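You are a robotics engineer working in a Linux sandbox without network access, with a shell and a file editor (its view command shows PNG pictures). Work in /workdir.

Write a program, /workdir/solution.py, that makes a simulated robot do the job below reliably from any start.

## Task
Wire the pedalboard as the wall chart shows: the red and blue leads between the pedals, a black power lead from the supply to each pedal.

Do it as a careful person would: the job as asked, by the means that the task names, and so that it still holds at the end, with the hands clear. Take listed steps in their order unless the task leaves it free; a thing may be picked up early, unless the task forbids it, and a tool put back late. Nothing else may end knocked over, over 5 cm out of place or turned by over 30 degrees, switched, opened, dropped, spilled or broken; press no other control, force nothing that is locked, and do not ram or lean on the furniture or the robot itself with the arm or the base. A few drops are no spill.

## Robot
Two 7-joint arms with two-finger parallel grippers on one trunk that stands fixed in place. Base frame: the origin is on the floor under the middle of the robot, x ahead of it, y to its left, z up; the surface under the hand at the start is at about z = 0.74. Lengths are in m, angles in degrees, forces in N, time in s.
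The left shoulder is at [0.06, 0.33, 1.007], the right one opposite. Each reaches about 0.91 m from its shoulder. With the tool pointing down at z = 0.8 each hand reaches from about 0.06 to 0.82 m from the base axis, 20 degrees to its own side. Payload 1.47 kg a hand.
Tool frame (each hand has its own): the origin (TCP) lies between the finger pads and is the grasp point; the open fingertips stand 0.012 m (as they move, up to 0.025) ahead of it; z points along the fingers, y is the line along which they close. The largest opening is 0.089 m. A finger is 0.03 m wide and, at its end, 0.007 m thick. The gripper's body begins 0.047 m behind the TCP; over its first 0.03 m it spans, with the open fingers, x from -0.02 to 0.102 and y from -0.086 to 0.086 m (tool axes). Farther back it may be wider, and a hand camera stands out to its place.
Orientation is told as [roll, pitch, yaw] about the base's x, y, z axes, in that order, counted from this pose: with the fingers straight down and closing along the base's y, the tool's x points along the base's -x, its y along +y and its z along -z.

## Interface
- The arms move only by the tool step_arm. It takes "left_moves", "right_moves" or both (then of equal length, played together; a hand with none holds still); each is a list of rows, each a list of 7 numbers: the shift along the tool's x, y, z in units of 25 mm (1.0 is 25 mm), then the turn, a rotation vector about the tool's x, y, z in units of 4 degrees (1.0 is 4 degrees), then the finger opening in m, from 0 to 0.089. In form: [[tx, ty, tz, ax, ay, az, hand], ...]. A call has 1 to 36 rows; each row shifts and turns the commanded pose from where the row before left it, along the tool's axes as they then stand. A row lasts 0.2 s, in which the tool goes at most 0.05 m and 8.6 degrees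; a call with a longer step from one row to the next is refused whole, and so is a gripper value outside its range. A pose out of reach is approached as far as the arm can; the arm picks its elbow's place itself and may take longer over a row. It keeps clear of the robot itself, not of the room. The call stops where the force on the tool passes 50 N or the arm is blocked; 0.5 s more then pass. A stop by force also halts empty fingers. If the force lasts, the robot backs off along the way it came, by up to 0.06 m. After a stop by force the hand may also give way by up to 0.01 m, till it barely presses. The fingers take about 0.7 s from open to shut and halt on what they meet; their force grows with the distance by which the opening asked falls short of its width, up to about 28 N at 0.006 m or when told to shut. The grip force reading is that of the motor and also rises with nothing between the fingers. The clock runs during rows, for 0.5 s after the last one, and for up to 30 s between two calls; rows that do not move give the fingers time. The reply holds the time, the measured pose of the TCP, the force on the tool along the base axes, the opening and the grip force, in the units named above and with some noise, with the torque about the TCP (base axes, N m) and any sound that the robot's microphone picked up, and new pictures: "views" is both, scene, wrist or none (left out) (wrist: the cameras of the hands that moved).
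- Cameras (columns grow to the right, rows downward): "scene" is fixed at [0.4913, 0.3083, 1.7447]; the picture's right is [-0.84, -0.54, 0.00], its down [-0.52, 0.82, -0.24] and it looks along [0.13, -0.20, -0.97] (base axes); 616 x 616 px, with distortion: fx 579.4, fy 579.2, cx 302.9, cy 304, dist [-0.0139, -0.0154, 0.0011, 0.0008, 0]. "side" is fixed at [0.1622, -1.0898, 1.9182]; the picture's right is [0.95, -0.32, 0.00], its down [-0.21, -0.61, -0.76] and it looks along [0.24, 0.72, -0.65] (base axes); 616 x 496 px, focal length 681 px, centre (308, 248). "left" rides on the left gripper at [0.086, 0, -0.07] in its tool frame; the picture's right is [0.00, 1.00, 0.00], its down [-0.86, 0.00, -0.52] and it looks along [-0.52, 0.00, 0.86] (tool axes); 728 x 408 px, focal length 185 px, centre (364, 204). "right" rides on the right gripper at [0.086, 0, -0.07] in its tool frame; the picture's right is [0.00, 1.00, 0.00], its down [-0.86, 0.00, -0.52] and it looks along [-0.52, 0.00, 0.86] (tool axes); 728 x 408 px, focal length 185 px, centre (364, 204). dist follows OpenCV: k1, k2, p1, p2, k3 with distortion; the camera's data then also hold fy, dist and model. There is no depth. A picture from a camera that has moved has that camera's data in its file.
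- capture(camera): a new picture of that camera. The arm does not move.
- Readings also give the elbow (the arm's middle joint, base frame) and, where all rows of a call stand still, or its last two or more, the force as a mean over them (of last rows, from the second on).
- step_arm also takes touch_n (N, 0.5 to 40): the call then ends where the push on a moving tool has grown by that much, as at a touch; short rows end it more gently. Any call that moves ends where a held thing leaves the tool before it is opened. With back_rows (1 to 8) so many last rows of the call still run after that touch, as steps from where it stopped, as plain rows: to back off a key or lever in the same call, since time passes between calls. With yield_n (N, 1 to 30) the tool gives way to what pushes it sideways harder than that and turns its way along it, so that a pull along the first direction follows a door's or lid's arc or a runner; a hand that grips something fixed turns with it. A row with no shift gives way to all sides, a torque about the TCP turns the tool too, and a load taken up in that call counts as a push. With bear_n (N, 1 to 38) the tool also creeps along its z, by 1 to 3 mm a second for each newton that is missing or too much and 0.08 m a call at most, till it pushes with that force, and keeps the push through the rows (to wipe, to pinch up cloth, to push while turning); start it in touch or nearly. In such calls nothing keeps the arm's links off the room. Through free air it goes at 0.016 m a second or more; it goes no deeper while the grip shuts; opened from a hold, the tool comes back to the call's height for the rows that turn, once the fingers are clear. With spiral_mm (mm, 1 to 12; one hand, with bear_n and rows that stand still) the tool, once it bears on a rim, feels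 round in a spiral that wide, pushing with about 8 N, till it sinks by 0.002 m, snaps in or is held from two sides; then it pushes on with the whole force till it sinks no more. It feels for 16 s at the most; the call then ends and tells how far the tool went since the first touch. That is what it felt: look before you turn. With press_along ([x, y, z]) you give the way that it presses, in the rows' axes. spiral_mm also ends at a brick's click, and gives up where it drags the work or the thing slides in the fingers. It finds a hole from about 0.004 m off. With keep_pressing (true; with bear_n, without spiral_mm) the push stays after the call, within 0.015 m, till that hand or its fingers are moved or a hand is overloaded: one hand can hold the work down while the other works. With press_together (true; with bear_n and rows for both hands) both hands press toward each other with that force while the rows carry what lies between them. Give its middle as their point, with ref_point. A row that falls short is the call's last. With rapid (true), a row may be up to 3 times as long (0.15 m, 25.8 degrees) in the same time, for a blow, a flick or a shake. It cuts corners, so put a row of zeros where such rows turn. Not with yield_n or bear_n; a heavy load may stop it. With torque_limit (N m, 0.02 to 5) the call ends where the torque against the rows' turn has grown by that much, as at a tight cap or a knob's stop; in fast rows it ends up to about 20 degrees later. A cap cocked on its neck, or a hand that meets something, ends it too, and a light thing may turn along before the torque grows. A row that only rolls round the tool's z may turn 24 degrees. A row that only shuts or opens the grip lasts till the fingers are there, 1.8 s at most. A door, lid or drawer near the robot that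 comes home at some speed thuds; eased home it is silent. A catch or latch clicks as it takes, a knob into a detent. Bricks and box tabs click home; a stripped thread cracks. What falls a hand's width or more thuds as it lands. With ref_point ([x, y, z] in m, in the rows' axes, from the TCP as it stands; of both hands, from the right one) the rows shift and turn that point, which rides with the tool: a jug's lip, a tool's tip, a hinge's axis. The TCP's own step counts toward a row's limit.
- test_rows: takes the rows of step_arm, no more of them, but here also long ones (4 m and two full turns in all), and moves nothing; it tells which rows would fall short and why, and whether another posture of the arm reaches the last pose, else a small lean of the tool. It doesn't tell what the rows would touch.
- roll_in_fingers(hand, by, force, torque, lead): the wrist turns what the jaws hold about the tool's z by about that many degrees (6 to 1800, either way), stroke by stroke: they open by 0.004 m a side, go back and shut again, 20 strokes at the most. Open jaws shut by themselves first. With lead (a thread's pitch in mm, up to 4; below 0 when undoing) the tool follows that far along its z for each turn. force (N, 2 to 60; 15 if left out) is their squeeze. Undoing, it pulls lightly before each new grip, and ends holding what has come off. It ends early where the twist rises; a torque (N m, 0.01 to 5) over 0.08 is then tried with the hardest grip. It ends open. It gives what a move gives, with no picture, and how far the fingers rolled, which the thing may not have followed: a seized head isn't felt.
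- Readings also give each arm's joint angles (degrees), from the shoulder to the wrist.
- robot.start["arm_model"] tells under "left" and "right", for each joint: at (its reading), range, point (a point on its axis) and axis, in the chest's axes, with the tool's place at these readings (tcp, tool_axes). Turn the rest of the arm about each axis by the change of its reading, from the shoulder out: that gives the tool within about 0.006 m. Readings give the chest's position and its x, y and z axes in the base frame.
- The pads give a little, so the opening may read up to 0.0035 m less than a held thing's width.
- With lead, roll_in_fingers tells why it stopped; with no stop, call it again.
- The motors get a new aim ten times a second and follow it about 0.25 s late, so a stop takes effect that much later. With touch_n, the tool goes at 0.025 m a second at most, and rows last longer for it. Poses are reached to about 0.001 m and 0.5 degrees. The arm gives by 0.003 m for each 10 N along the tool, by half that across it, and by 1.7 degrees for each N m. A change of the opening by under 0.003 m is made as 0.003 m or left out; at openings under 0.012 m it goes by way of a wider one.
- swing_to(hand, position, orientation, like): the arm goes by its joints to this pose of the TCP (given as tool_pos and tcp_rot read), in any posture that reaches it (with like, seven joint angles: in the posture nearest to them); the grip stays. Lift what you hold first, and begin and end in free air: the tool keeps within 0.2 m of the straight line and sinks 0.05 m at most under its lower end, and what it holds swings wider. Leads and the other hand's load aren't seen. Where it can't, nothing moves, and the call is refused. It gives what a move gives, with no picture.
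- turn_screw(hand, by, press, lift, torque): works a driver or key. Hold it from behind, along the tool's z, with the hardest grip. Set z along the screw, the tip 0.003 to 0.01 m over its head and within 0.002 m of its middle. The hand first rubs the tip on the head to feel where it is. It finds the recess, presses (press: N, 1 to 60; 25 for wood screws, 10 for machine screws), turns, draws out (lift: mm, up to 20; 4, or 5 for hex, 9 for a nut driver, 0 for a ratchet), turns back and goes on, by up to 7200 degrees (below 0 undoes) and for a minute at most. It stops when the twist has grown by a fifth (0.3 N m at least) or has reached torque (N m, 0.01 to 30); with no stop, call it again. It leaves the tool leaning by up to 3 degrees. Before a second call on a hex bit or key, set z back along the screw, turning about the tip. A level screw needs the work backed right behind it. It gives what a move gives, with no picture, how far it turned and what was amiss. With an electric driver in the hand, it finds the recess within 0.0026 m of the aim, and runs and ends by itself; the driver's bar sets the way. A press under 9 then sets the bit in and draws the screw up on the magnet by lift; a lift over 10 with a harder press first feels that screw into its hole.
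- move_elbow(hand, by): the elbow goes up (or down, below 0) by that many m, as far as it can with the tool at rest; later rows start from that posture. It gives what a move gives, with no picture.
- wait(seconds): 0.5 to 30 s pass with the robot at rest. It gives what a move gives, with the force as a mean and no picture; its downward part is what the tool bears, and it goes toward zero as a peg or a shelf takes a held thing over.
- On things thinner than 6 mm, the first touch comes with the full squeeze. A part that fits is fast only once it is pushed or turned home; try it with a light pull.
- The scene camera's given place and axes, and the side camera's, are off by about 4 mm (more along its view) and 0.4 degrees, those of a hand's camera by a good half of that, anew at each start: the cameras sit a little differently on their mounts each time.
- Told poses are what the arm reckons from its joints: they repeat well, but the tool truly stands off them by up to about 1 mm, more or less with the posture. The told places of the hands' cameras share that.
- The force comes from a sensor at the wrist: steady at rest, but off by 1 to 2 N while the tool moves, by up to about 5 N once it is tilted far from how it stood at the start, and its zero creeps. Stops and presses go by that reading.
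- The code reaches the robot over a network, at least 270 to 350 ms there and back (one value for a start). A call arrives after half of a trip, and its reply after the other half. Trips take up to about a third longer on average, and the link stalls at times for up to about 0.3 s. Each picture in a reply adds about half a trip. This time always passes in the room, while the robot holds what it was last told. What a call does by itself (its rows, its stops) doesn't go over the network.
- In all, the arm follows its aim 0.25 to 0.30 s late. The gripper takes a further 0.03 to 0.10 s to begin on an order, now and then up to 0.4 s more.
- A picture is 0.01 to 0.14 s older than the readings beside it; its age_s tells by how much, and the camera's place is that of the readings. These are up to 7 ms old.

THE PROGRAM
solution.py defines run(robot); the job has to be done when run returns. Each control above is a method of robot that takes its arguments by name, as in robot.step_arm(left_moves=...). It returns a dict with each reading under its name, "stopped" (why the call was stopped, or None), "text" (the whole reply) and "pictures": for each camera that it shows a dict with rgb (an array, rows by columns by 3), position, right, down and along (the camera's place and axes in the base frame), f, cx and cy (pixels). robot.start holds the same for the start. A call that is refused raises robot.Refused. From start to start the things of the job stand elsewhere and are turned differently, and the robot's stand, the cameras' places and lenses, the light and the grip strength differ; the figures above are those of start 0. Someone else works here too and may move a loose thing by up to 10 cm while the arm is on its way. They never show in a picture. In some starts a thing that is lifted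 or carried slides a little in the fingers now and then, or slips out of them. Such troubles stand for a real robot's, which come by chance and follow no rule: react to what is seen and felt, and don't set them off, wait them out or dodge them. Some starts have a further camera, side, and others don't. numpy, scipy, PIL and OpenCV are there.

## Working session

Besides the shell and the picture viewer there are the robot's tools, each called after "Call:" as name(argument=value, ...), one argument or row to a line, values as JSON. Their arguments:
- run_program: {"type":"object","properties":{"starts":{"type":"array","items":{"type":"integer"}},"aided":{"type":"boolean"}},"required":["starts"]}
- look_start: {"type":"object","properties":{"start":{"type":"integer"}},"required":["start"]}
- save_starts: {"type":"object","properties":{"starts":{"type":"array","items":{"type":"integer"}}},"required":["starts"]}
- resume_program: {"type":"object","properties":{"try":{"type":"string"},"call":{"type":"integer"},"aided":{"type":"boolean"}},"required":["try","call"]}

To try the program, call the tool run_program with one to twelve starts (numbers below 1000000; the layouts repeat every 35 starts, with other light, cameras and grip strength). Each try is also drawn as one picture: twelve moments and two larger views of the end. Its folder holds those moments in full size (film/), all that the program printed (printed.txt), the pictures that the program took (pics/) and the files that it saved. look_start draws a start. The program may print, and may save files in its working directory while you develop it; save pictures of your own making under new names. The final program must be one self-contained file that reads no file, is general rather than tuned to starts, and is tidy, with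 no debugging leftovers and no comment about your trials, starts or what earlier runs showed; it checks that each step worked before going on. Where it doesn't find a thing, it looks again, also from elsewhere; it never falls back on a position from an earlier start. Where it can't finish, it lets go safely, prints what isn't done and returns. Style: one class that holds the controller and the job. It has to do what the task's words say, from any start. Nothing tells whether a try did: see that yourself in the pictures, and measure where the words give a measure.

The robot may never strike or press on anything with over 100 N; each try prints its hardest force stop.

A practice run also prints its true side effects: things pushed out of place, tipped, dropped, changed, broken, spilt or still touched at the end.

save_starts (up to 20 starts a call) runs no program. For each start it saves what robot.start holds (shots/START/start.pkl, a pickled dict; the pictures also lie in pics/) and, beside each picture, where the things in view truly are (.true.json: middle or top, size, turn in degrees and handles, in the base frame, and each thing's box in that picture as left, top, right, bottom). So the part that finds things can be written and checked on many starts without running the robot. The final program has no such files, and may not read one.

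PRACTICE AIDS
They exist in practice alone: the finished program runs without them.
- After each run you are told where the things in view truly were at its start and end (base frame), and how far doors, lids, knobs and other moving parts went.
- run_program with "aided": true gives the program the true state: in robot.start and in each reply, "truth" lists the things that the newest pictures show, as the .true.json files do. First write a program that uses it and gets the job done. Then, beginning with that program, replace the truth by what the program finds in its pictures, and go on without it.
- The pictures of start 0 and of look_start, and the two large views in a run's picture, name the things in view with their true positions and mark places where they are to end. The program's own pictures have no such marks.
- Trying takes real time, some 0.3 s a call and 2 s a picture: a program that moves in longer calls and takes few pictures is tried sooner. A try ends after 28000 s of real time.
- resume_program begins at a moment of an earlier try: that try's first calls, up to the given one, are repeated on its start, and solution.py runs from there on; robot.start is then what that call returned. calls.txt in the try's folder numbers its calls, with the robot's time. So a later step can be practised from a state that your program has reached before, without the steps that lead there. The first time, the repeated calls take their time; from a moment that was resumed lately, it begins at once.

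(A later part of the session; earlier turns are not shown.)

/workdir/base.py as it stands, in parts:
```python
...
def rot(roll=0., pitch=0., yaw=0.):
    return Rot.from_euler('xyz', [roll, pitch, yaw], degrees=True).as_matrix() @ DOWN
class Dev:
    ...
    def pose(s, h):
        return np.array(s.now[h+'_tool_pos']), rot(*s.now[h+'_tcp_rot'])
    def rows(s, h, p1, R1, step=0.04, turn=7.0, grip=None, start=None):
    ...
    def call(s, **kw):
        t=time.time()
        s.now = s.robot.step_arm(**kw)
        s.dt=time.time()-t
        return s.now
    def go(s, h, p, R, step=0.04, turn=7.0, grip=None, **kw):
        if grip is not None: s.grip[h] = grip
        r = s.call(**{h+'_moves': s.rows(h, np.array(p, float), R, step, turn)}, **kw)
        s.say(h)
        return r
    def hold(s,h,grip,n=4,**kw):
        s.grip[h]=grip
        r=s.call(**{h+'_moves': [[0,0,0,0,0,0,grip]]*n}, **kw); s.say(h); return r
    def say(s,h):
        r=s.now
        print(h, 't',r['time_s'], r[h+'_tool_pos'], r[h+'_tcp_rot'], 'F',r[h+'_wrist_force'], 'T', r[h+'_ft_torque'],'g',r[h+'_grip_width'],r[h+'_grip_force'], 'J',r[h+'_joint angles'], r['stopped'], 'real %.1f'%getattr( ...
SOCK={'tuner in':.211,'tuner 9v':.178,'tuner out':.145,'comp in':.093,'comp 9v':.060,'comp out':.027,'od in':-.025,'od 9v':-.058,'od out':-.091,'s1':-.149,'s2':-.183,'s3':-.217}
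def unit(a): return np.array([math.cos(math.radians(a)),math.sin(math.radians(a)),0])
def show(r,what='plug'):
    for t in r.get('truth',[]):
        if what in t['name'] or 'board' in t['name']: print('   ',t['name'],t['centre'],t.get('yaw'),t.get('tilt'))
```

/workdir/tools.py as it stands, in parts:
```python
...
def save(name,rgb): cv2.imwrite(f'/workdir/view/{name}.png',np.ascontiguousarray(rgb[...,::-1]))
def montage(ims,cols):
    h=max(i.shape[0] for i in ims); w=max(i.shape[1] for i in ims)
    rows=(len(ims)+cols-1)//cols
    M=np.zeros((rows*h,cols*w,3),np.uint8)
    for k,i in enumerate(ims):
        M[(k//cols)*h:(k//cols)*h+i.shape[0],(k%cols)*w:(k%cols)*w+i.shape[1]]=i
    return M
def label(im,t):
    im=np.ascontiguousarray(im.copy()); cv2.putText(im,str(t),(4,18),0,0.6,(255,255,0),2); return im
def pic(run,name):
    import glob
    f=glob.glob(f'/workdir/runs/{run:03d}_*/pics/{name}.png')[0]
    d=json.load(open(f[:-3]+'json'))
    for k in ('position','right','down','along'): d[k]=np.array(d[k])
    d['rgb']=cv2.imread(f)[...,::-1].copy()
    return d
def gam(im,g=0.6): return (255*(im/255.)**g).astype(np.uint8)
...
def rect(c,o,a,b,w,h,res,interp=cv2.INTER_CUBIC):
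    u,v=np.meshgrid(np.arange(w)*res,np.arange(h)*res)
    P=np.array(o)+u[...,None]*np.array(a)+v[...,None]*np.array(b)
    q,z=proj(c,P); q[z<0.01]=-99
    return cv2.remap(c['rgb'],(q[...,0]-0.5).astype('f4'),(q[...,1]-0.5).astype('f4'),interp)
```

View /workdir/view/a.png

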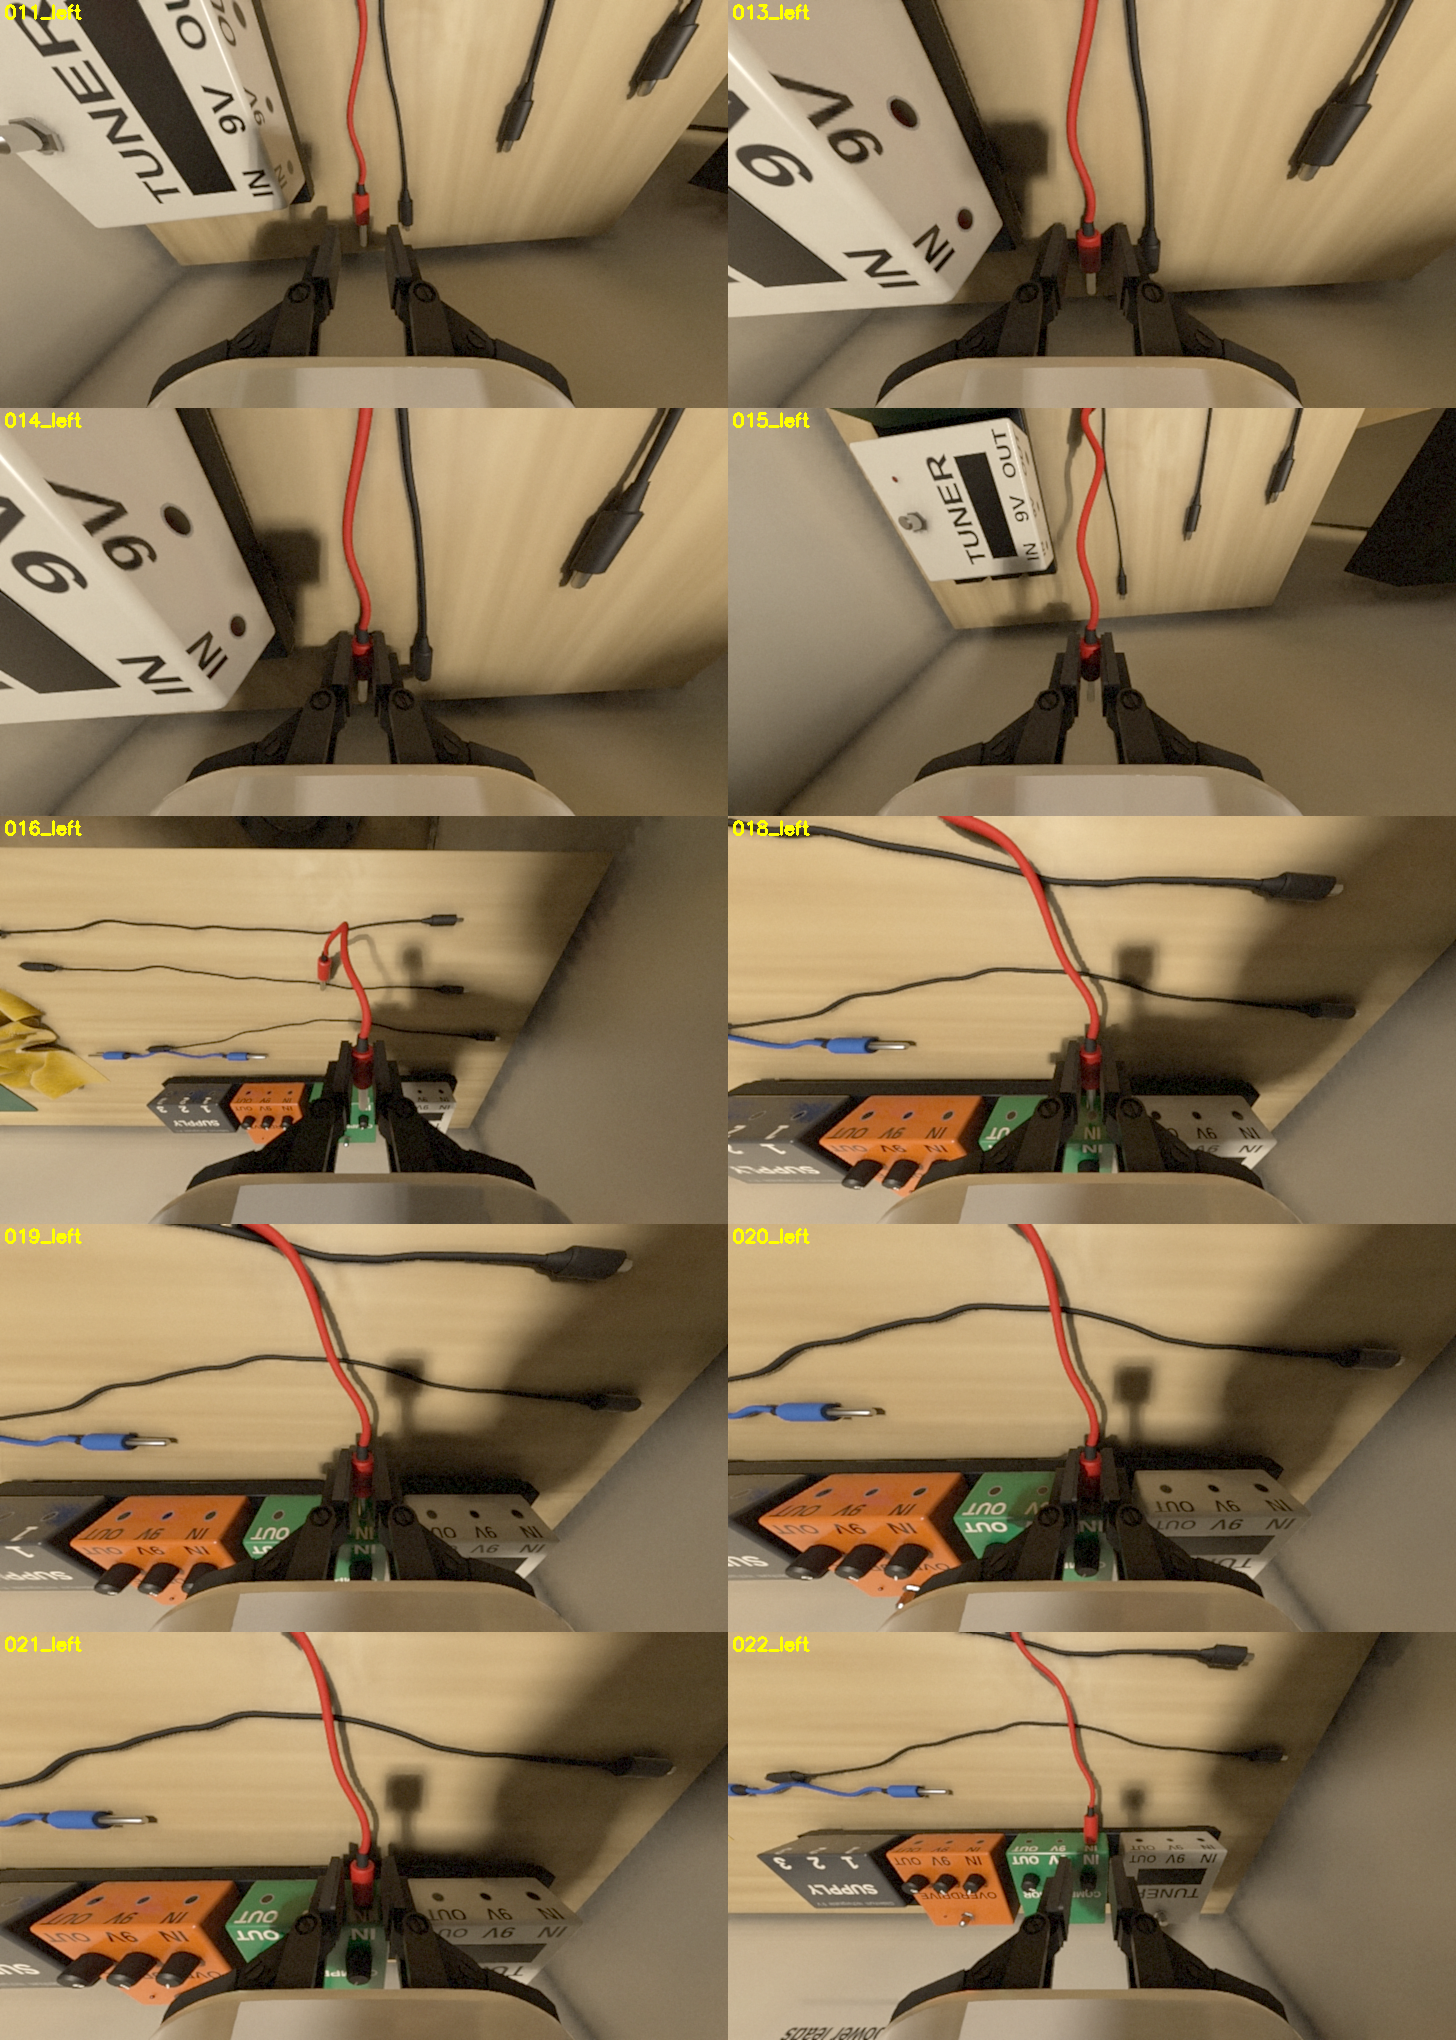

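View /workdir/runs/004_start1/film.png

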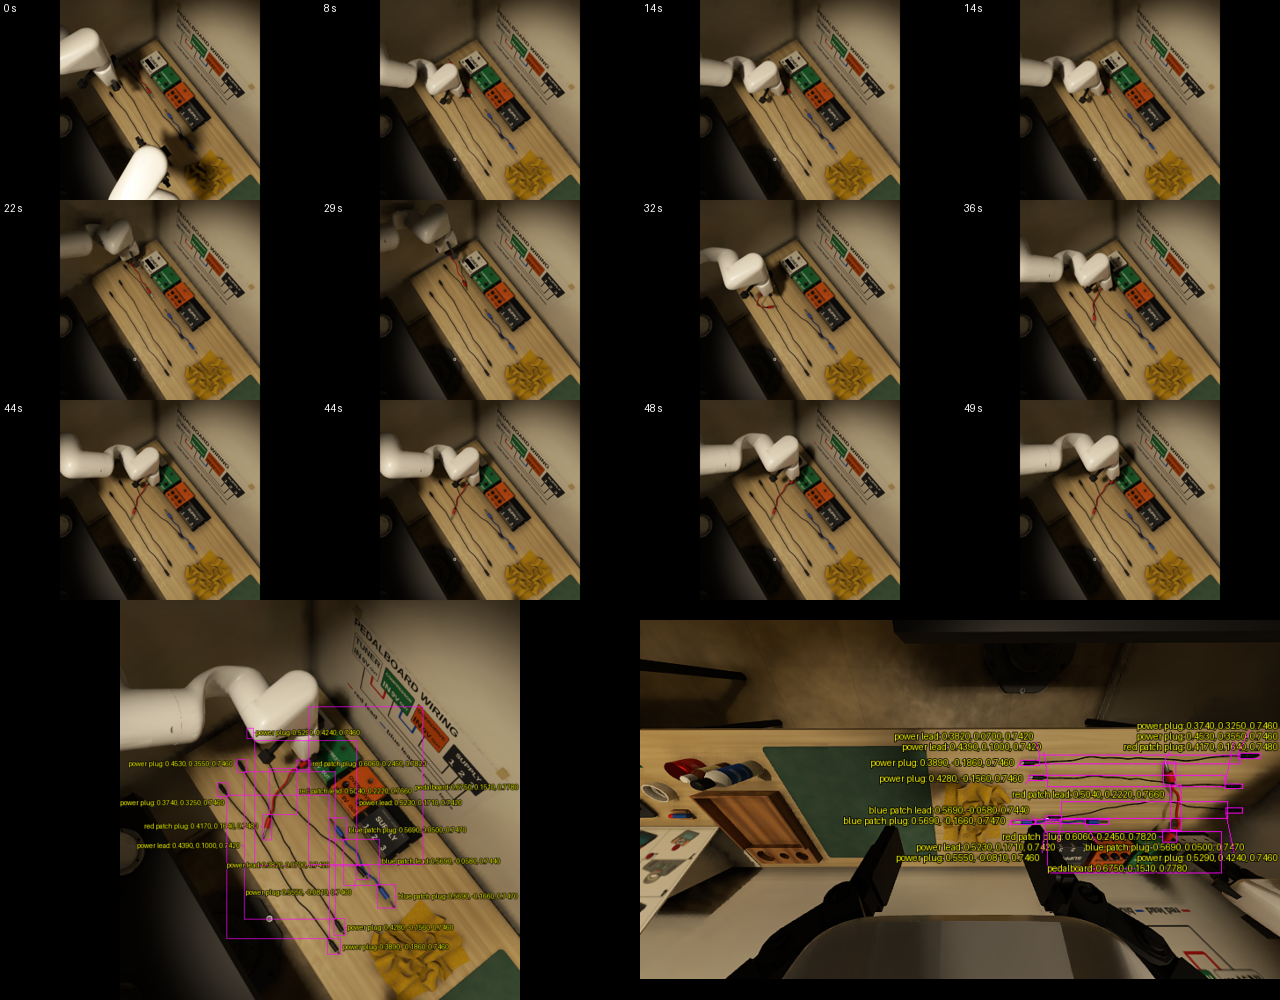

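```bash
cd /workdir; cat >> tools.py <<'E'
def top(c,x0=0.85,y0=0.6,w=0.9,h=0.6,res=0.001,z=0.745,grid=True):
    im=np.ascontiguousarray(gam(rect(c,[x0,y0,z],[0,-1,0],[-1,0,0],int(w/res),int(h/res),res)))
    if grid:
        for y in np.arange(-1,1,0.1):
            k=int(round((y0-y)/res)); cv2.line(im,(k,0),(k,8),(0,255,255)); cv2.putText(im,'%.1f'%y,(k-12,20),0,0.35,(0,255,255))
        for x in np.arange(0,1,0.1):
            k=int(round((x0-x)/res)); cv2.line(im,(0,k),(8,k),(0,255,255)); cv2.putText(im,'%.1f'%x,(10,k+4),0,0.35,(0,255,255))
    return im
E
python3 -c "
from tools import *
save('a',top(pic(4,'022_scene'),x0=0.7,h=0.4))
"; cat runs/004_start1/calls.txt | tail -3
```

```text
18 47.0 s step_arm
19 48.5 s step_arm
20 49.1 s capture
```

View /workdir/view/a.png

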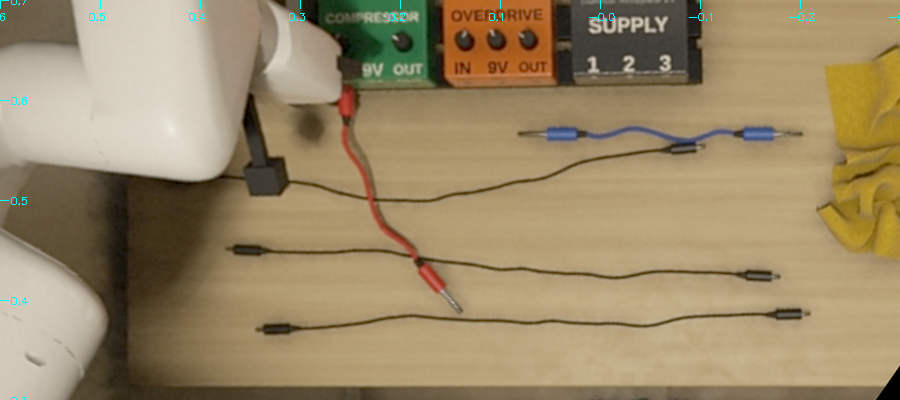

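```bash
cd /workdir; cat >> base.py <<'E'
Z=np.array([0,0,1.])
def path(d,h,poses,step=0.02,turn=7.0,grip=None):
    cur=d.pose(h); out=[]
    for p,R in poses:
        out+=d.rows(h,np.array(p,float),R,step,turn,grip,start=cur); cur=(np.array(p,float),R)
    return out
def both(d,L,R,**kw):
    n=max(len(L),len(R))
    L=L+[[0]*6+[L[-1][6]]]*(n-len(L)); R=R+[[0]*6+[R[-1][6]]]*(n-len(R))
    d.call(left_moves=L,right_moves=R,**kw); d.say('left'); d.say('right')
def tail(d):
    print('   |'.join(l for l in d.now['text'].split('\n') if l.startswith(('heard','stopped','the ')) or 'mean' in l))
E
cat > solution.py <<'E'
import sys; sys.path.insert(0,'/workdir')
from base import *
def run(robot):
    d=Dev.__new__(Dev); d.robot=robot; d.now=robot.wait(seconds=0.5); d.grip={'left':0.03,'right':0.089}
    C=np.array([0.6745,0.151,0]); U=unit(1); V=unit(91)
    sock=lambda n: C-0.0628*U+SOCK[n]*V+0.7828*Z
    th=221; p=np.array([0.417,0.164,0])-0.014*unit(th)
    rows=path(d,'left',[(p+0.85*Z,rot(0,0,110)),(p+0.83*Z,rot(0,0,th))],0.04,8.4)
    d.call(left_moves=rows,views='wrist'); d.say('left')
    d.go('left',p+0.767*Z,rot(0,0,th),step=0.01,views='wrist')
    d.hold('left',0.0,n=1,views='wrist')
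    A=sock('comp in')-0.04*U; poses=[(p+0.80*Z,rot(0,0,th))]
    s=sock('tuner out')
    for b,pos in ((0,A-0.16*U),(45,A-0.145*U+0.055*V),(90,A-0.11*U+0.095*V),(135,A-0.06*U+0.10*V),(180,s-0.065*U)):
        poses.append((pos+0.0198*Z,rot(0,0,181-b)))
    rows=path(d,'left',poses[:4],0.02,8.4); d.call(left_moves=rows,views='both'); d.say('left'); show(d.now,'red patch plug')
    rows=path(d,'left',poses[4:],0.02,8.4); d.call(left_moves=rows,views='both'); d.say('left'); show(d.now,'red patch plug')
    d.go('left',s-0.04*U+0.0198*Z,rot(0,0,1),step=0.003,touch_n=3,views='wrist')
    d.hold('left',0.0,n=2,bear_n=20,spiral_mm=6,press_along=[-1,0,0],views='wrist'); tail(d); show(d.now,'red patch plug')
    p,R=d.pose('left')
    d.go('left',p-0.006*U,R,step=0.001,touch_n=3); tail(d)
    d.hold('left',0.022,n=1)
    p,R=d.pose('left')
    d.go('left',p+0.08*Z,R,views='both'); show(d.now)
    pl=np.array([0.374,0.325,0])-0.005*unit(92); pr=np.array([0.389,-0.186,0])-0.005*unit(-88)
    d.grip={'left':0.03,'right':0.03}
    both(d,path(d,'left',[(pl+0.83*Z,rot(0,0,92))],0.04),path(d,'right',[(pr+0.83*Z,rot(0,0,-88))],0.04),views='wrist')
    both(d,path(d,'left',[(pl+0.7665*Z,rot(0,0,92))],0.01),path(d,'right',[(pr+0.7665*Z,rot(0,0,-88))],0.01))
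    d.grip={'left':0.0,'right':0.0}
    both(d,[[0]*7],[[0]*7],views='wrist')
    both(d,path(d,'left',[(pl+0.82*Z,rot(0,0,92))]),path(d,'right',[(pr+0.82*Z,rot(0,0,-88))]))
    d.go('left',pl+0.82*Z+0.03*unit(92),rot(0,0,92),step=0.002,touch_n=2,views='wrist'); d.say('right'); tail(d)
    s3=sock('s3'); s9=sock('tuner 9v')
    both(d,path(d,'left',[(pl+0.82*Z-0.03*V,rot(0,0,92)),(s9-0.09*U+0.06*Z,rot(0,0,1))]),path(d,'right',[(pr+0.82*Z+0.03*V,rot(0,0,-88)),(s3-0.045*U+0.0205*Z,rot(0,0,1))]),views='both'); show(d.now,'power plug')
    for h,s,off in (('right',s3,0.003*V),('left',s9,-0.003*Z)):
        d.go(h,s-0.036*U+0.0205*Z+off,rot(0,0,1),step=0.01,views='wrist')
        d.go(h,s-0.02*U+0.0205*Z+off,rot(0,0,1),step=0.002,touch_n=3)
        d.hold(h,0.0,n=2,bear_n=20,spiral_mm=6,press_along=[-1,0,0],views='wrist'); tail(d); show(d.now,'power plug')
        p,R=d.pose(h)
        d.go(h,p-0.006*U,R,step=0.001,touch_n=3); tail(d)
        d.hold(h,0.02,n=1)
        p,R=d.pose(h)
        d.go(h,p+0.08*Z,R,views='wrist')
    both(d,path(d,'left',[([0.45,0.3,1.0],rot())],0.04),path(d,'right',[([0.45,-0.15,1.0],rot())],0.04),views='both')
    robot.capture(camera='side')
E
```

```text
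(no output)
```

Call:
resume_program(
  try="004_start1",
  call=19,
  aided=true,
)

```text
start 1: the program ran to its end; ended at 151 s after 31 calls; force stops 0; side effects: none; picture: runs/005_start1/film.png
truly, at the start (base frame, m): red patch lead middle [0.564, 0.319, 0.744]; red patch plug middle [0.57, 0.427, 0.747], turned -5.0 degrees; red patch plug middle [0.558, 0.211, 0.747], turned -9.0 degrees; blue patch lead middle [0.569, -0.058, 0.744]; blue patch plug middle [0.569, 0.05, 0.747], turned -2.0 degrees; blue patch plug middle [0.569, -0.166, 0.747], turned -5.0 degrees; power lead middle [0.544, 0.17, 0.742]; power plug middle [0.529, 0.425, 0.746], turned 3.0 degrees; power plug middle [0.555, -0.085, 0.746], turned -177.0 degrees; power lead middle [0.442, 0.1, 0.742]; power plug middle [0.453, 0.355, 0.746], turned -3.0 degrees; power plug middle [0.428, -0.156, 0.746], turned 177.0 degrees; power lead middle [0.383, 0.07, 0.742]; power plug middle [0.374, 0.325, 0.746], turned 2.0 degrees; power plug middle [0.389, -0.186, 0.746], turned -178.0 degrees; pedalboard middle [0.674, 0.151, 0.778], turned -89.0 degrees
truly, at the end (base frame, m): red patch lead middle [0.559, 0.253, 0.76]; red patch plug middle [0.658, 0.246, 0.782], turned 89.0 degrees; red patch plug middle [0.507, 0.328, 0.747], turned -173.0 degrees; blue patch lead middle [0.569, -0.058, 0.744]; blue patch plug middle [0.569, 0.05, 0.747], turned -2.0 degrees; blue patch plug middle [0.569, -0.166, 0.747], turned -5.0 degrees; power lead middle [0.516, 0.171, 0.742]; power plug middle [0.526, 0.421, 0.746], turned -26.0 degrees; power plug middle [0.555, -0.081, 0.746], turned -174.0 degrees; power lead middle [0.438, 0.106, 0.742]; power plug middle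 [0.454, 0.361, 0.746], turned -4.0 degrees; power plug middle [0.429, -0.15, 0.746], turned 177.0 degrees; power lead middle [0.571, 0.129, 0.76]; power plug middle [0.646, 0.331, 0.783], turned -97.0 degrees; power plug middle [0.659, -0.062, 0.782], turned -88.0 degrees; polishing cloth middle [0.547, -0.315, 0.752], its own corners [[0.498, -0.215, 0.742], [0.442, -0.39, 0.741], [0.646, -0.408, 0.741], [0.639, -0.222, 0.741]], 44% lying open
, 0.8051] [-0.6, 5.7, 6.1] F [-1.3, 0.2, 1.2] T [0.04, -0.03, 0.02] g 0.0204 0.1 J [16.4, 51.1, 10.6, 67.6, -7.7, 67.6, -159.3] None real 3.4
right t 115.1 [0.6557, -0.0729, 0.8847] [-0.5, 5.3, 6.1] F [-0.2, -0.4, 0.1] T [0.07, -0.02, -0.01] g 0.0204 0.1 J [16.2, 46.3, 11.7, 62.8, -7.4, 76.9, -159.4] None real 3.5
left t 117.6 [0.5733, 0.3274, 0.8007] [0.0, 0.2, 0.9] F [-0.2, 0.2, -0.3] T [-0.06, -0.03, 0.02] g 0.0115 28.3 J [-17.1, 23.0, 18.1, 117.8, -10.6, 41.0, -171.4] None real 7.8
left t 120.2 [0.5865, 0.3274, 0.8] [0.0, -0.3, 0.9] F [-1.9, -0.5, -0.8] T [0.04, 0.03, 0.01] g 0.0115 28.1 J [-16.6, 24.9, 17.8, 115.0, -11.3, 41.4, -171.0] None real 7.4
left t 143.0 [0.6443, 0.3294, 0.8033] [2.8, 8.2, 3.5] F [-12.6, 0.2, 2.6] T [0.02, 0.13, 0.01] g 0.0115 27.8 J [-11.6, 40.1, 16.1, 87.6, -13.9, 62.6, -167.7] None real 88.0
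left_mean force: [-9.31, -0.23, 0.79]   |right_mean force: [-0.12, -0.21, -0.22]   |the left tool went since the first touch: [0.0575, 0.0021, 0.0028]   |heard: snap
    power plug [0.526, 0.421, 0.746] -26.0 90
    power plug [0.555, -0.081, 0.746] -174.0 90
    power plug [0.454, 0.361, 0.746] -4.0 90
    power plug [0.429, -0.15, 0.746] 177.0 90
    power plug [0.646, 0.331, 0.783] -104.0 86
    power plug [0.659, -0.062, 0.782] -87.0 89
    pedalboard [0.728, 0.154, 0.778] -88.0 0
left t 144.3 [0.6441, 0.3295, 0.8031] [2.6, 7.7, 3.4] F [0.3, -0.2, -3.4] T [0.0, 0.02, -0.01] g 0.0115 27.7 J [-11.9, 39.6, 16.2, 88.6, -13.9, 61.7, -167.7] stopped in row 2 (left hand): the force on the tool changed by as much as was asked; the commanded pose now lies on the row's line, as far along as the tool got real 4.2
stopped in row 2 (left hand): the force on the tool changed by as much as was asked; the commanded pose now lies on the row's line, as far along as the tool got
left t 145.7 [0.6444, 0.3282, 0.8045] [2.6, 7.7, 3.4] F [-0.4, -0.2, 0.5] T [0.03, -0.06, 0.0] g 0.0204 0.1 J [-11.8, 39.6, 16.3, 88.4, -13.9, 61.9, -167.6] None real 2.5
left t 147.1 [0.6446, 0.3283, 0.8846] [2.6, 7.7, 3.4] F [-0.2, -0.3, 0.1] T [0.05, -0.04, -0.01] g 0.0204 0.1 J [-12.4, 33.9, 17.8, 84.0, -12.1, 71.8, -168.9] None real 2.4
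left t 150.0 [0.4487, 0.2988, 0.9989] [0.1, -0.3, 0.3] F [-0.1, -0.1, 0.3] T [0.01, -0.02, 0.0] g 0.0204 0.0 J [3.6, -16.6, 0.9, 128.8, 0.1, 67.6, -175.3] None real 5.2
right t 150.0 [0.4497, -0.1496, 1.0001] [0.2, -0.1, 0.3] F [-0.1, -0.2, 0.2] T [0.05, 0.01, -0.01] g 0.0204 0.0 J [9.7, -9.2, 14.1, 121.1, 2.6, 67.7, -157.6] None real 5.2
```

```bash
cd /workdir; grep -vE 'blue|^stopped in' runs/005_start1/printed.txt | sed 's/; the commanded pose.*real/ real/; s/J \[[^]]*, \([-0-9.]*\)\]/J7 \1/' | cut -c1-200 | head -75; ls runs/005_start1/pics | grep png | tr '\n' ' '
```

```text
left t 56.6 [0.4272, 0.173, 0.8306] [0.0, -0.1, -139.0] F [0.0, 0.2, -0.1] T [-0.04, -0.01, 0.02] g 0.0305 0.0 J7 64.0 None real 8.7
left t 59.1 [0.4279, 0.173, 0.7681] [0.2, -0.1, -139.2] F [-0.8, 0.2, 3.1] T [0.0, -0.07, 0.01] g 0.0305 0.0 J7 60.9 None real 4.0
left t 60.7 [0.429, 0.1733, 0.7684] [0.0, -0.1, -139.2] F [-0.2, -0.3, 4.1] T [-0.07, -0.08, -0.01] g 0.0139 28.0 J7 60.9 None real 4.9
left t 65.5 [0.4572, 0.336, 0.8005] [0.0, 0.0, 91.3] F [0.3, 0.0, -0.2] T [-0.02, -0.01, 0.02] g 0.0137 28.3 J7 -91.6 None real 13.4
    red patch plug [0.606, 0.245, 0.782] 94.0 90
    red patch plug [0.457, 0.351, 0.78] 37.0 82
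    pedalboard [0.675, 0.151, 0.778] -89.0 0
left t 69.2 [0.5445, 0.293, 0.8036] [0.2, -0.1, 1.0] F [-0.3, 0.2, -0.3] T [0.0, -0.04, 0.01] g 0.0137 28.0 J7 -175.0 None real 10.4
    red patch plug [0.606, 0.245, 0.782] 94.0 90
    red patch plug [0.56, 0.293, 0.783] -54.0 82
    pedalboard [0.675, 0.151, 0.778] -89.0 0
left t 71.9 [0.5598, 0.2941, 0.803] [0.1, -0.1, 0.6] F [-0.9, 0.6, -0.4] T [-0.06, -0.1, 0.0] g 0.0137 28.5 J7 -175.8 stopped in row 8 (left hand): the force on the tool changed by as much as was aske
left t 77.4 [0.5677, 0.2955, 0.8075] [0.2, 1.4, 1.2] F [-1.5, 0.4, -0.2] T [0.01, -0.02, 0.0] g 0.0137 27.8 J7 -175.4 stopped in row 2 (left hand): it sank and bears again, or is held from two sides r
left_mean force: [-8.11, 0.44, 1.79]   |right_mean force: [-0.01, 0.14, 0.27]   |the left tool went since the first touch: [0.0074, 0.0015, 0.0053]   |stopped in row 2 (left hand): it sank and bears a
    red patch plug [0.606, 0.245, 0.782] 93.0 90
    red patch plug [0.582, 0.296, 0.787] -52.0 81
    pedalboard [0.675, 0.151, 0.778] -89.0 0
left t 79.0 [0.5676, 0.2955, 0.8074] [0.1, 1.2, 1.2] F [-0.5, 0.0, -0.3] T [0.0, -0.12, 0.0] g 0.0137 27.8 J7 -175.4 stopped in row 3 (left hand): the force on the tool changed by as much as was asked
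left t 80.4 [0.5676, 0.2955, 0.8075] [0.1, 1.3, 1.2] F [-0.3, -0.1, 0.4] T [0.0, -0.05, 0.0] g 0.0223 0.0 J7 -175.4 None real 2.1
left t 81.7 [0.5669, 0.2953, 0.8868] [0.1, 1.2, 1.2] F [-0.4, 0.0, -0.2] T [0.0, -0.04, 0.01] g 0.0223 0.0 J7 -175.0 None real 2.7
    red patch plug [0.606, 0.244, 0.782] 93.0 90
    red patch plug [0.58, 0.3, 0.77] 129.0 112
    power plug [0.53, 0.424, 0.746] -4.0 90
    power plug [0.555, -0.081, 0.746] -174.0 90
    power plug [0.454, 0.361, 0.746] -4.0 90
    power plug [0.429, -0.15, 0.746] 178.0 90
    power plug [0.374, 0.325, 0.746] 2.0 90
    power plug [0.389, -0.186, 0.746] -178.0 90
    pedalboard [0.675, 0.151, 0.778] -89.0 0
left t 85.7 [0.3742, 0.3208, 0.8306] [0.4, -0.1, 92.2] F [-0.1, 0.0, 0.2] T [0.0, -0.02, 0.0] g 0.0305 0.1 J7 -85.9 None real 5.6
right t 85.7 [0.3891, -0.1807, 0.8291] [-0.1, 0.2, -87.9] F [-0.1, -0.2, 0.3] T [0.04, 0.01, 0.0] g 0.0295 0.1 J7 -67.7 None real 5.6
left t 88.3 [0.3745, 0.3197, 0.7663] [-0.4, 0.1, 91.6] F [-0.2, -0.3, 0.1] T [0.03, -0.03, 0.01] g 0.0305 0.0 J7 -86.8 None real 2.9
right t 88.3 [0.3892, -0.182, 0.7665] [0.2, -0.1, -87.9] F [0.0, 0.6, 0.1] T [-0.08, 0.03, 0.0] g 0.0295 0.0 J7 -67.8 None real 2.9
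left t 89.7 [0.3743, 0.3197, 0.7664] [-0.4, 0.1, 91.6] F [-0.1, 0.0, 0.1] T [0.0, -0.02, 0.01] g 0.0115 27.6 J7 -86.7 None real 4.0
right t 89.7 [0.3891, -0.1819, 0.7666] [0.2, -0.1, -87.9] F [-0.1, 0.4, 0.4] T [-0.06, 0.02, 0.0] g 0.0115 27.8 J7 -67.8 None real 4.0
left t 91.5 [0.3743, 0.3196, 0.8207] [0.1, -0.2, 92.1] F [-0.4, -0.3, -0.1] T [0.01, -0.06, 0.0] g 0.0115 27.5 J7 -85.6 None real 3.2
right t 91.5 [0.389, -0.181, 0.8202] [-0.3, -0.1, -88.4] F [-0.3, 0.1, -0.2] T [0.02, 0.0, -0.01] g 0.0115 27.9 J7 -67.0 None real 3.2
left t 93.4 [0.3745, 0.3251, 0.82] [0.0, -0.1, 92.1] F [0.0, -1.6, 0.0] T [-0.05, -0.01, 0.01] g 0.0115 27.7 J7 -86.5 stopped in row 5 (left hand): the force on the tool changed by as much as was aske
right t 93.4 [0.3892, -0.18, 0.8205] [-0.3, 0.0, -88.4] F [-0.5, 1.5, -0.3] T [0.08, -0.05, -0.01] g 0.0115 28.2 J7 -66.9 stopped in row 5 (left hand): the force on the tool changed by as much as was 
left t 97.8 [0.5186, 0.3266, 0.8419] [0.0, 0.2, 1.3] F [-0.4, 0.0, -0.2] T [-0.02, -0.07, 0.01] g 0.0115 28.0 J7 -174.9 None real 11.7
right t 97.8 [0.5706, -0.0682, 0.8029] [0.0, 0.1, 1.0] F [0.3, -0.4, -0.5] T [0.08, 0.07, -0.01] g 0.0115 27.9 J7 -149.4 None real 11.7
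    power plug [0.53, 0.424, 0.746] -4.0 90
    power plug [0.555, -0.081, 0.746] -174.0 90
    power plug [0.454, 0.361, 0.746] -4.0 90
    power plug [0.429, -0.15, 0.746] 177.0 90
    power plug [0.524, 0.327, 0.821] -89.0 90
    power plug [0.574, -0.068, 0.782] -87.0 89
    pedalboard [0.675, 0.151, 0.778] -89.0 0
right t 99.3 [0.5789, -0.0644, 0.8029] [0.0, 0.1, 1.0] F [-0.1, 0.1, -0.1] T [0.01, 0.0, -0.01] g 0.0115 27.9 J7 -149.4 None real 5.8
right t 101.9 [0.5902, -0.0649, 0.8031] [-0.1, 0.2, 0.8] F [-0.6, -1.0, 0.2] T [-0.01, -0.02, -0.03] g 0.0115 27.5 J7 -149.6 stopped in row 8 (right hand): the force on the tool changed by as much as 
right t 110.8 [0.6565, -0.0714, 0.8039] [-0.6, 5.9, 5.9] F [-10.7, -2.2, 0.7] T [-0.13, -0.05, 0.04] g 0.0115 27.6 J7 -159.1 None real 33.7
left_mean force: [-0.07, -0.12, -0.18]   |right_mean force: [-10.65, -2.03, 1.41]   |the right tool went since the first touch: [0.0656, -0.0067, 0.0009]   |heard: snap
    power plug [0.526, 0.421, 0.746] -26.0 90
    power plug [0.555, -0.081, 0.746] -174.0 90
    power plug [0.454, 0.361, 0.746] -4.0 90
    power plug [0.429, -0.15, 0.746] 177.0 90
    power plug [0.524, 0.327, 0.821] -90.0 90
    power plug [0.658, -0.071, 0.783] -71.0 87
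    pedalboard [0.703, 0.151, 0.778] -82.0 0
right t 112.3 [0.6564, -0.0715, 0.8038] [-0.6, 5.7, 6.1] F [0.7, -0.2, -2.7] T [-0.05, -0.05, 0.0] g 0.0115 27.5 J7 -159.2 stopped in row 2 (right hand): the force on the tool changed by as much as wa
right t 113.6 [0.6565, -0.0726, 0.8051] [-0.6, 5.7, 6.1] F [-1.3, 0.2, 1.2] T [0.04, -0.03, 0.02] g 0.0204 0.1 J7 -159.3 None real 3.4
right t 115.1 [0.6557, -0.0729, 0.8847] [-0.5, 5.3, 6.1] F [-0.2, -0.4, 0.1] T [0.07, -0.02, -0.01] g 0.0204 0.1 J7 -159.4 None real 3.5
left t 117.6 [0.5733, 0.3274, 0.8007] [0.0, 0.2, 0.9] F [-0.2, 0.2, -0.3] T [-0.06, -0.03, 0.02] g 0.0115 28.3 J7 -171.4 None real 7.8
left t 120.2 [0.5865, 0.3274, 0.8] [0.0, -0.3, 0.9] F [-1.9, -0.5, -0.8] T [0.04, 0.03, 0.01] g 0.0115 28.1 J7 -171.0 None real 7.4
left t 143.0 [0.6443, 0.3294, 0.8033] [2.8, 8.2, 3.5] F [-12.6, 0.2, 2.6] T [0.02, 0.13, 0.01] g 0.0115 27.8 J7 -167.7 None real 88.0
left_mean force: [-9.31, -0.23, 0.79]   |right_mean force: [-0.12, -0.21, -0.22]   |the left tool went since the first touch: [0.0575, 0.0021, 0.0028]   |heard: snap
    power plug [0.526, 0.421, 0.746] -26.0 90
    power plug [0.555, -0.081, 0.746] -174.0 90
    power plug [0.454, 0.361, 0.746] -4.0 90
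    power plug [0.429, -0.15, 0.746] 177.0 90
    power plug [0.646, 0.331, 0.783] -104.0 86
    power plug [0.659, -0.062, 0.782] -87.0 89
    pedalboard [0.728, 0.154, 0.778] -88.0 0
left t 144.3 [0.6441, 0.3295, 0.8031] [2.6, 7.7, 3.4] F [0.3, -0.2, -3.4] T [0.0, 0.02, -0.01] g 0.0115 27.7 J7 -167.7 stopped in row 2 (left hand): the force on the tool changed by as much as was ask
left t 145.7 [0.6444, 0.3282, 0.8045] [2.6, 7.7, 3.4] F [-0.4, -0.2, 0.5] T [0.03, -0.06, 0.0] g 0.0204 0.1 J7 -167.6 None real 2.5
026_left.png 026_scene.png 028_left.png 030_left.png 031_left.png 032_left.png 032_scene.png 033_left.png 033_scene.png 034_left.png 035_left.png 039_left.png 039_scene.png 040_left.png 040_right.png 043_left.png 043_right.png 045_left.png 047_left.png 047_right.png 047_scene.png 048_right.png 050_right.png 054_right.png 055_left.png 058_left.png 062_left.png 063_left.png 063_right.png 063_scene.png 064_side.png 
```

```bash
cd /workdir; python3 -c "
from tools import *
ims=[label(gam(pic(5,k)['rgb']),k) for k in ['028_left','031_left','033_left','035_left','048_right','050_right','063_left','063_right']]
save('a',montage(ims,2))
"
```

```text
(no output)
```

View /workdir/view/a.png

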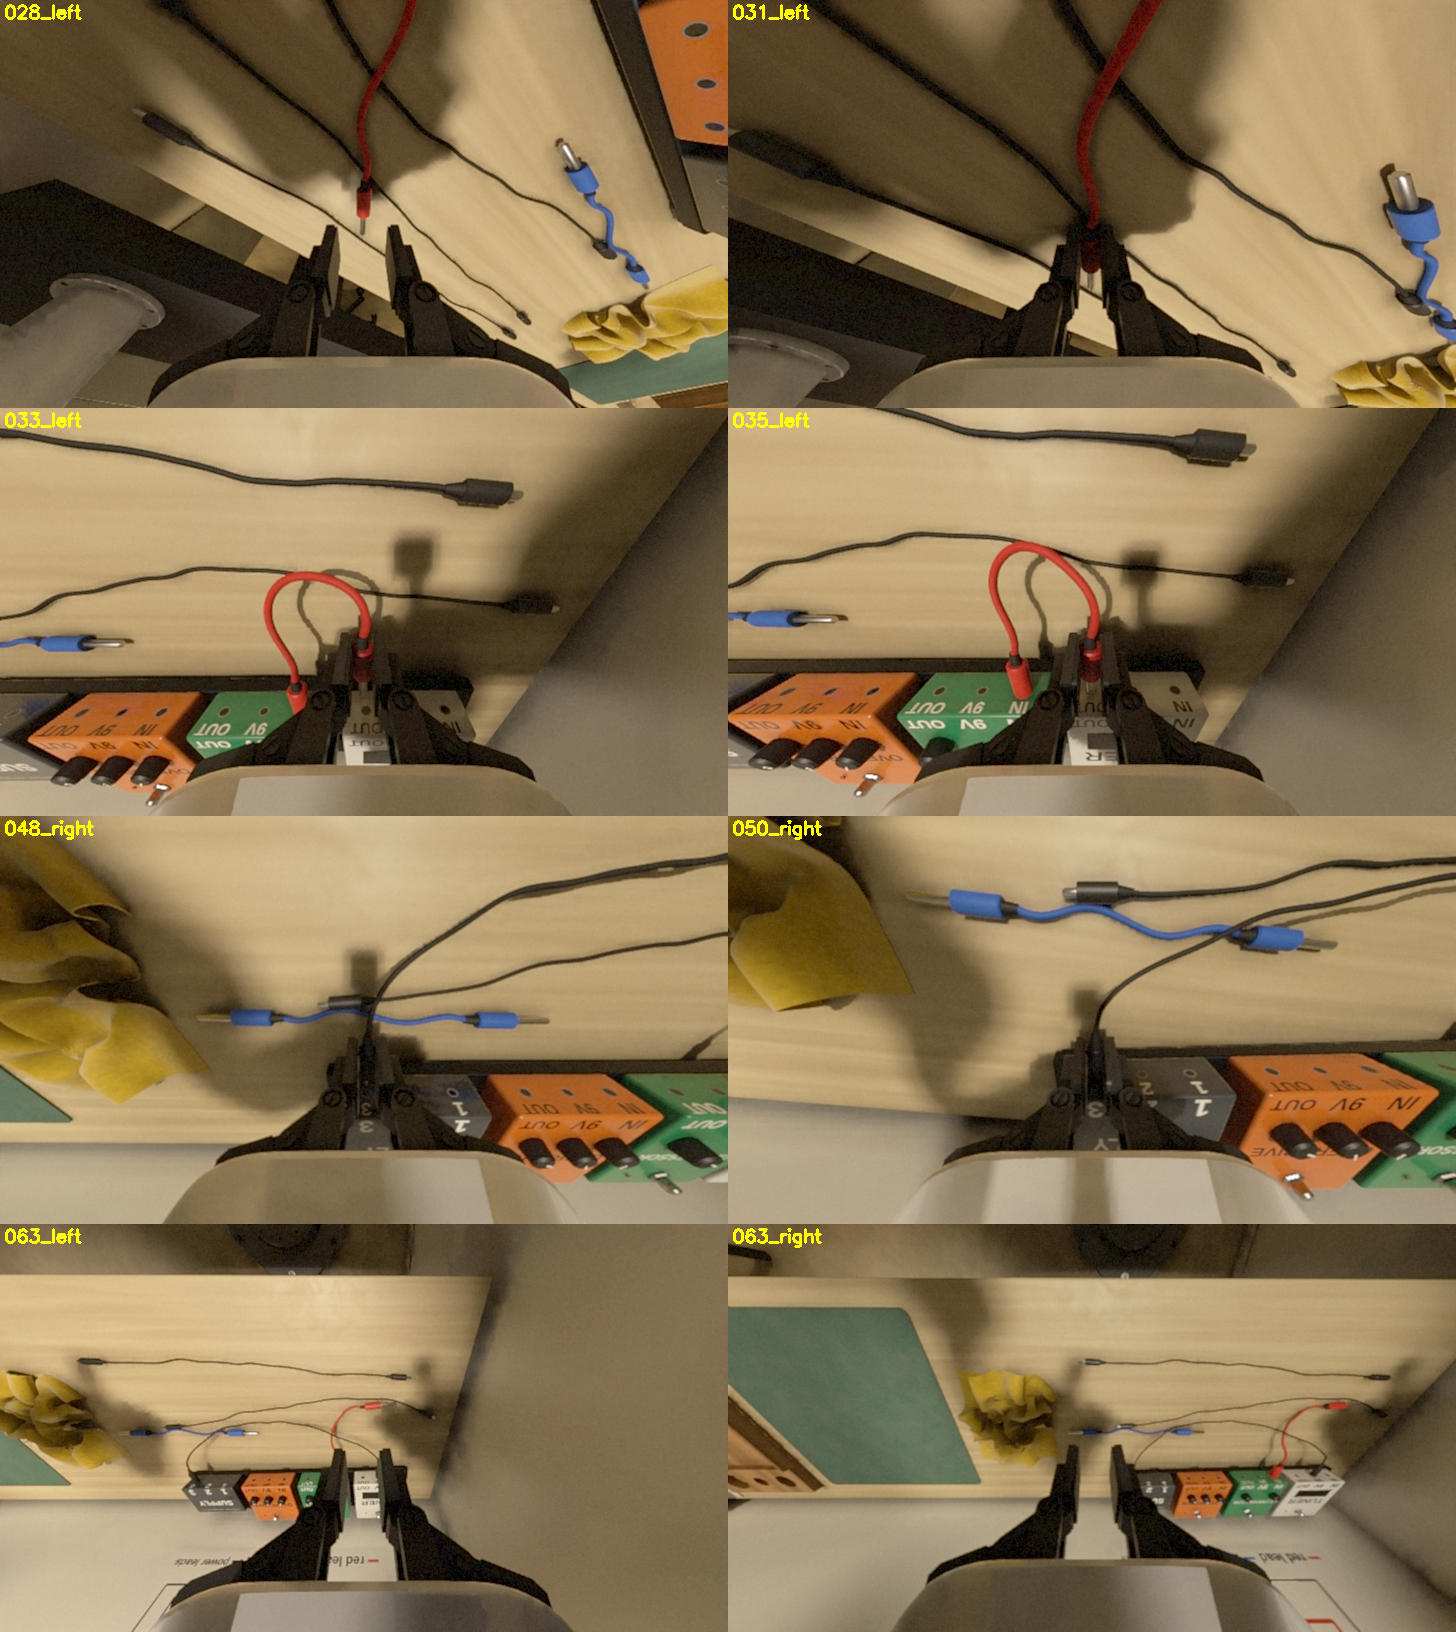

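```bash
cd /workdir; cat > solution.py <<'E'
import sys; sys.path.insert(0,'/workdir')
from base import *
def run(robot):
    d=Dev(robot); d.say=lambda h: None
    C=np.array([0.674,0.151,0]); U=unit(1); V=unit(91)
    sock=lambda n: C-0.0628*U+SOCK[n]*V+0.7828*Z
    pl=np.array([0.570,0.427,0])-0.014*unit(85); pr=np.array([0.389,-0.186,0])-0.005*unit(-88)
    d.grip={'left':0.03,'right':0.03}
    both(d,path(d,'left',[(pl+0.83*Z,rot(0,0,85))],0.04),path(d,'right',[(pr+0.83*Z,rot(0,0,-88))],0.04))
    both(d,path(d,'left',[(pl+0.7665*Z,rot(0,0,85))],0.01),path(d,'right',[(pr+0.7665*Z,rot(0,0,-88))],0.01))
    d.grip={'left':0.0,'right':0.0}
    both(d,[[0]*7],[[0]*7])
    s3=sock('s3')+0.0205*Z; s9=sock('tuner out')+0.0195*Z
    both(d,path(d,'left',[(pl+0.81*Z,rot(0,0,85)),(s9-0.065*U,rot(0,0,1))]),path(d,'right',[(pr+0.81*Z,rot(0,0,-88)),(s3-0.045*U,rot(0,0,1))]),views='wrist')
    def rep(h,s,tag):
        p,R=d.pose(h); q=p-s
        f=d.now.get(h+'_mean force',d.now[h+'_wrist_force'])
        print(h,tag,'uvz %.1f %.1f %.1f'%(1e3*q@U,1e3*q@V,1e3*q[2]),d.now[h+'_tcp_rot'],'F',f,'T',d.now[h+'_ft_torque'],[l for l in d.now['text'].split('\n') if l.startswith('heard')],(d.now['stopped'] or '')[:60],'t',d.now['time_s'])
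    for h,s,u0,L in (('right',s3,-0.027,0.009),('left',s9,-0.049,0.03)):
        for dv,dz in ((0,0),(1.5,0),(-1.5,0),(0,1.5),(0,-1.5),(3,0),(0,-3),(0,3)):
            o=s+dv*1e-3*V+dz*1e-3*Z
            d.go(h,o+(u0-0.003)*U,rot(0,0,1),step=0.005)
            d.go(h,o+(u0+min(L*0.7,0.012))*U,rot(0,0,1),step=0.002,touch_n=5); rep(h,s,f'off {dv} {dz}')
            p,R=d.pose(h)
            d.go(h,p-((p-o)@U-u0+0.003)*U,R,step=0.005)
        d.go(h,s+(u0-0.002)*U,rot(0,0,1),step=0.005)
        g=0.001 if h=='right' else 0.002
        for k in range(int((L+0.007)/g)):
            d.call(**{h+'_moves':[[-g/0.025,0,0,0,0,0,0]]+[[0]*7]*2}); rep(h,s,f'push {k}')
            if abs(d.now[h+'_wrist_force'][0])>22: break
        d.call(**{h+'_moves':[[0]*7]},views='wrist'); show(d.now,'xx')
        for k in range(8):
            d.call(**{h+'_moves':[[0.001/0.025,0,0,0,0,0,0]]+[[0]*7]*2}); rep(h,s,f'pull {k}')
        d.call(**{h+'_moves':[[0]*7]},views='wrist'); show(d.now,'xx')
E
```

```text
(no output)
```

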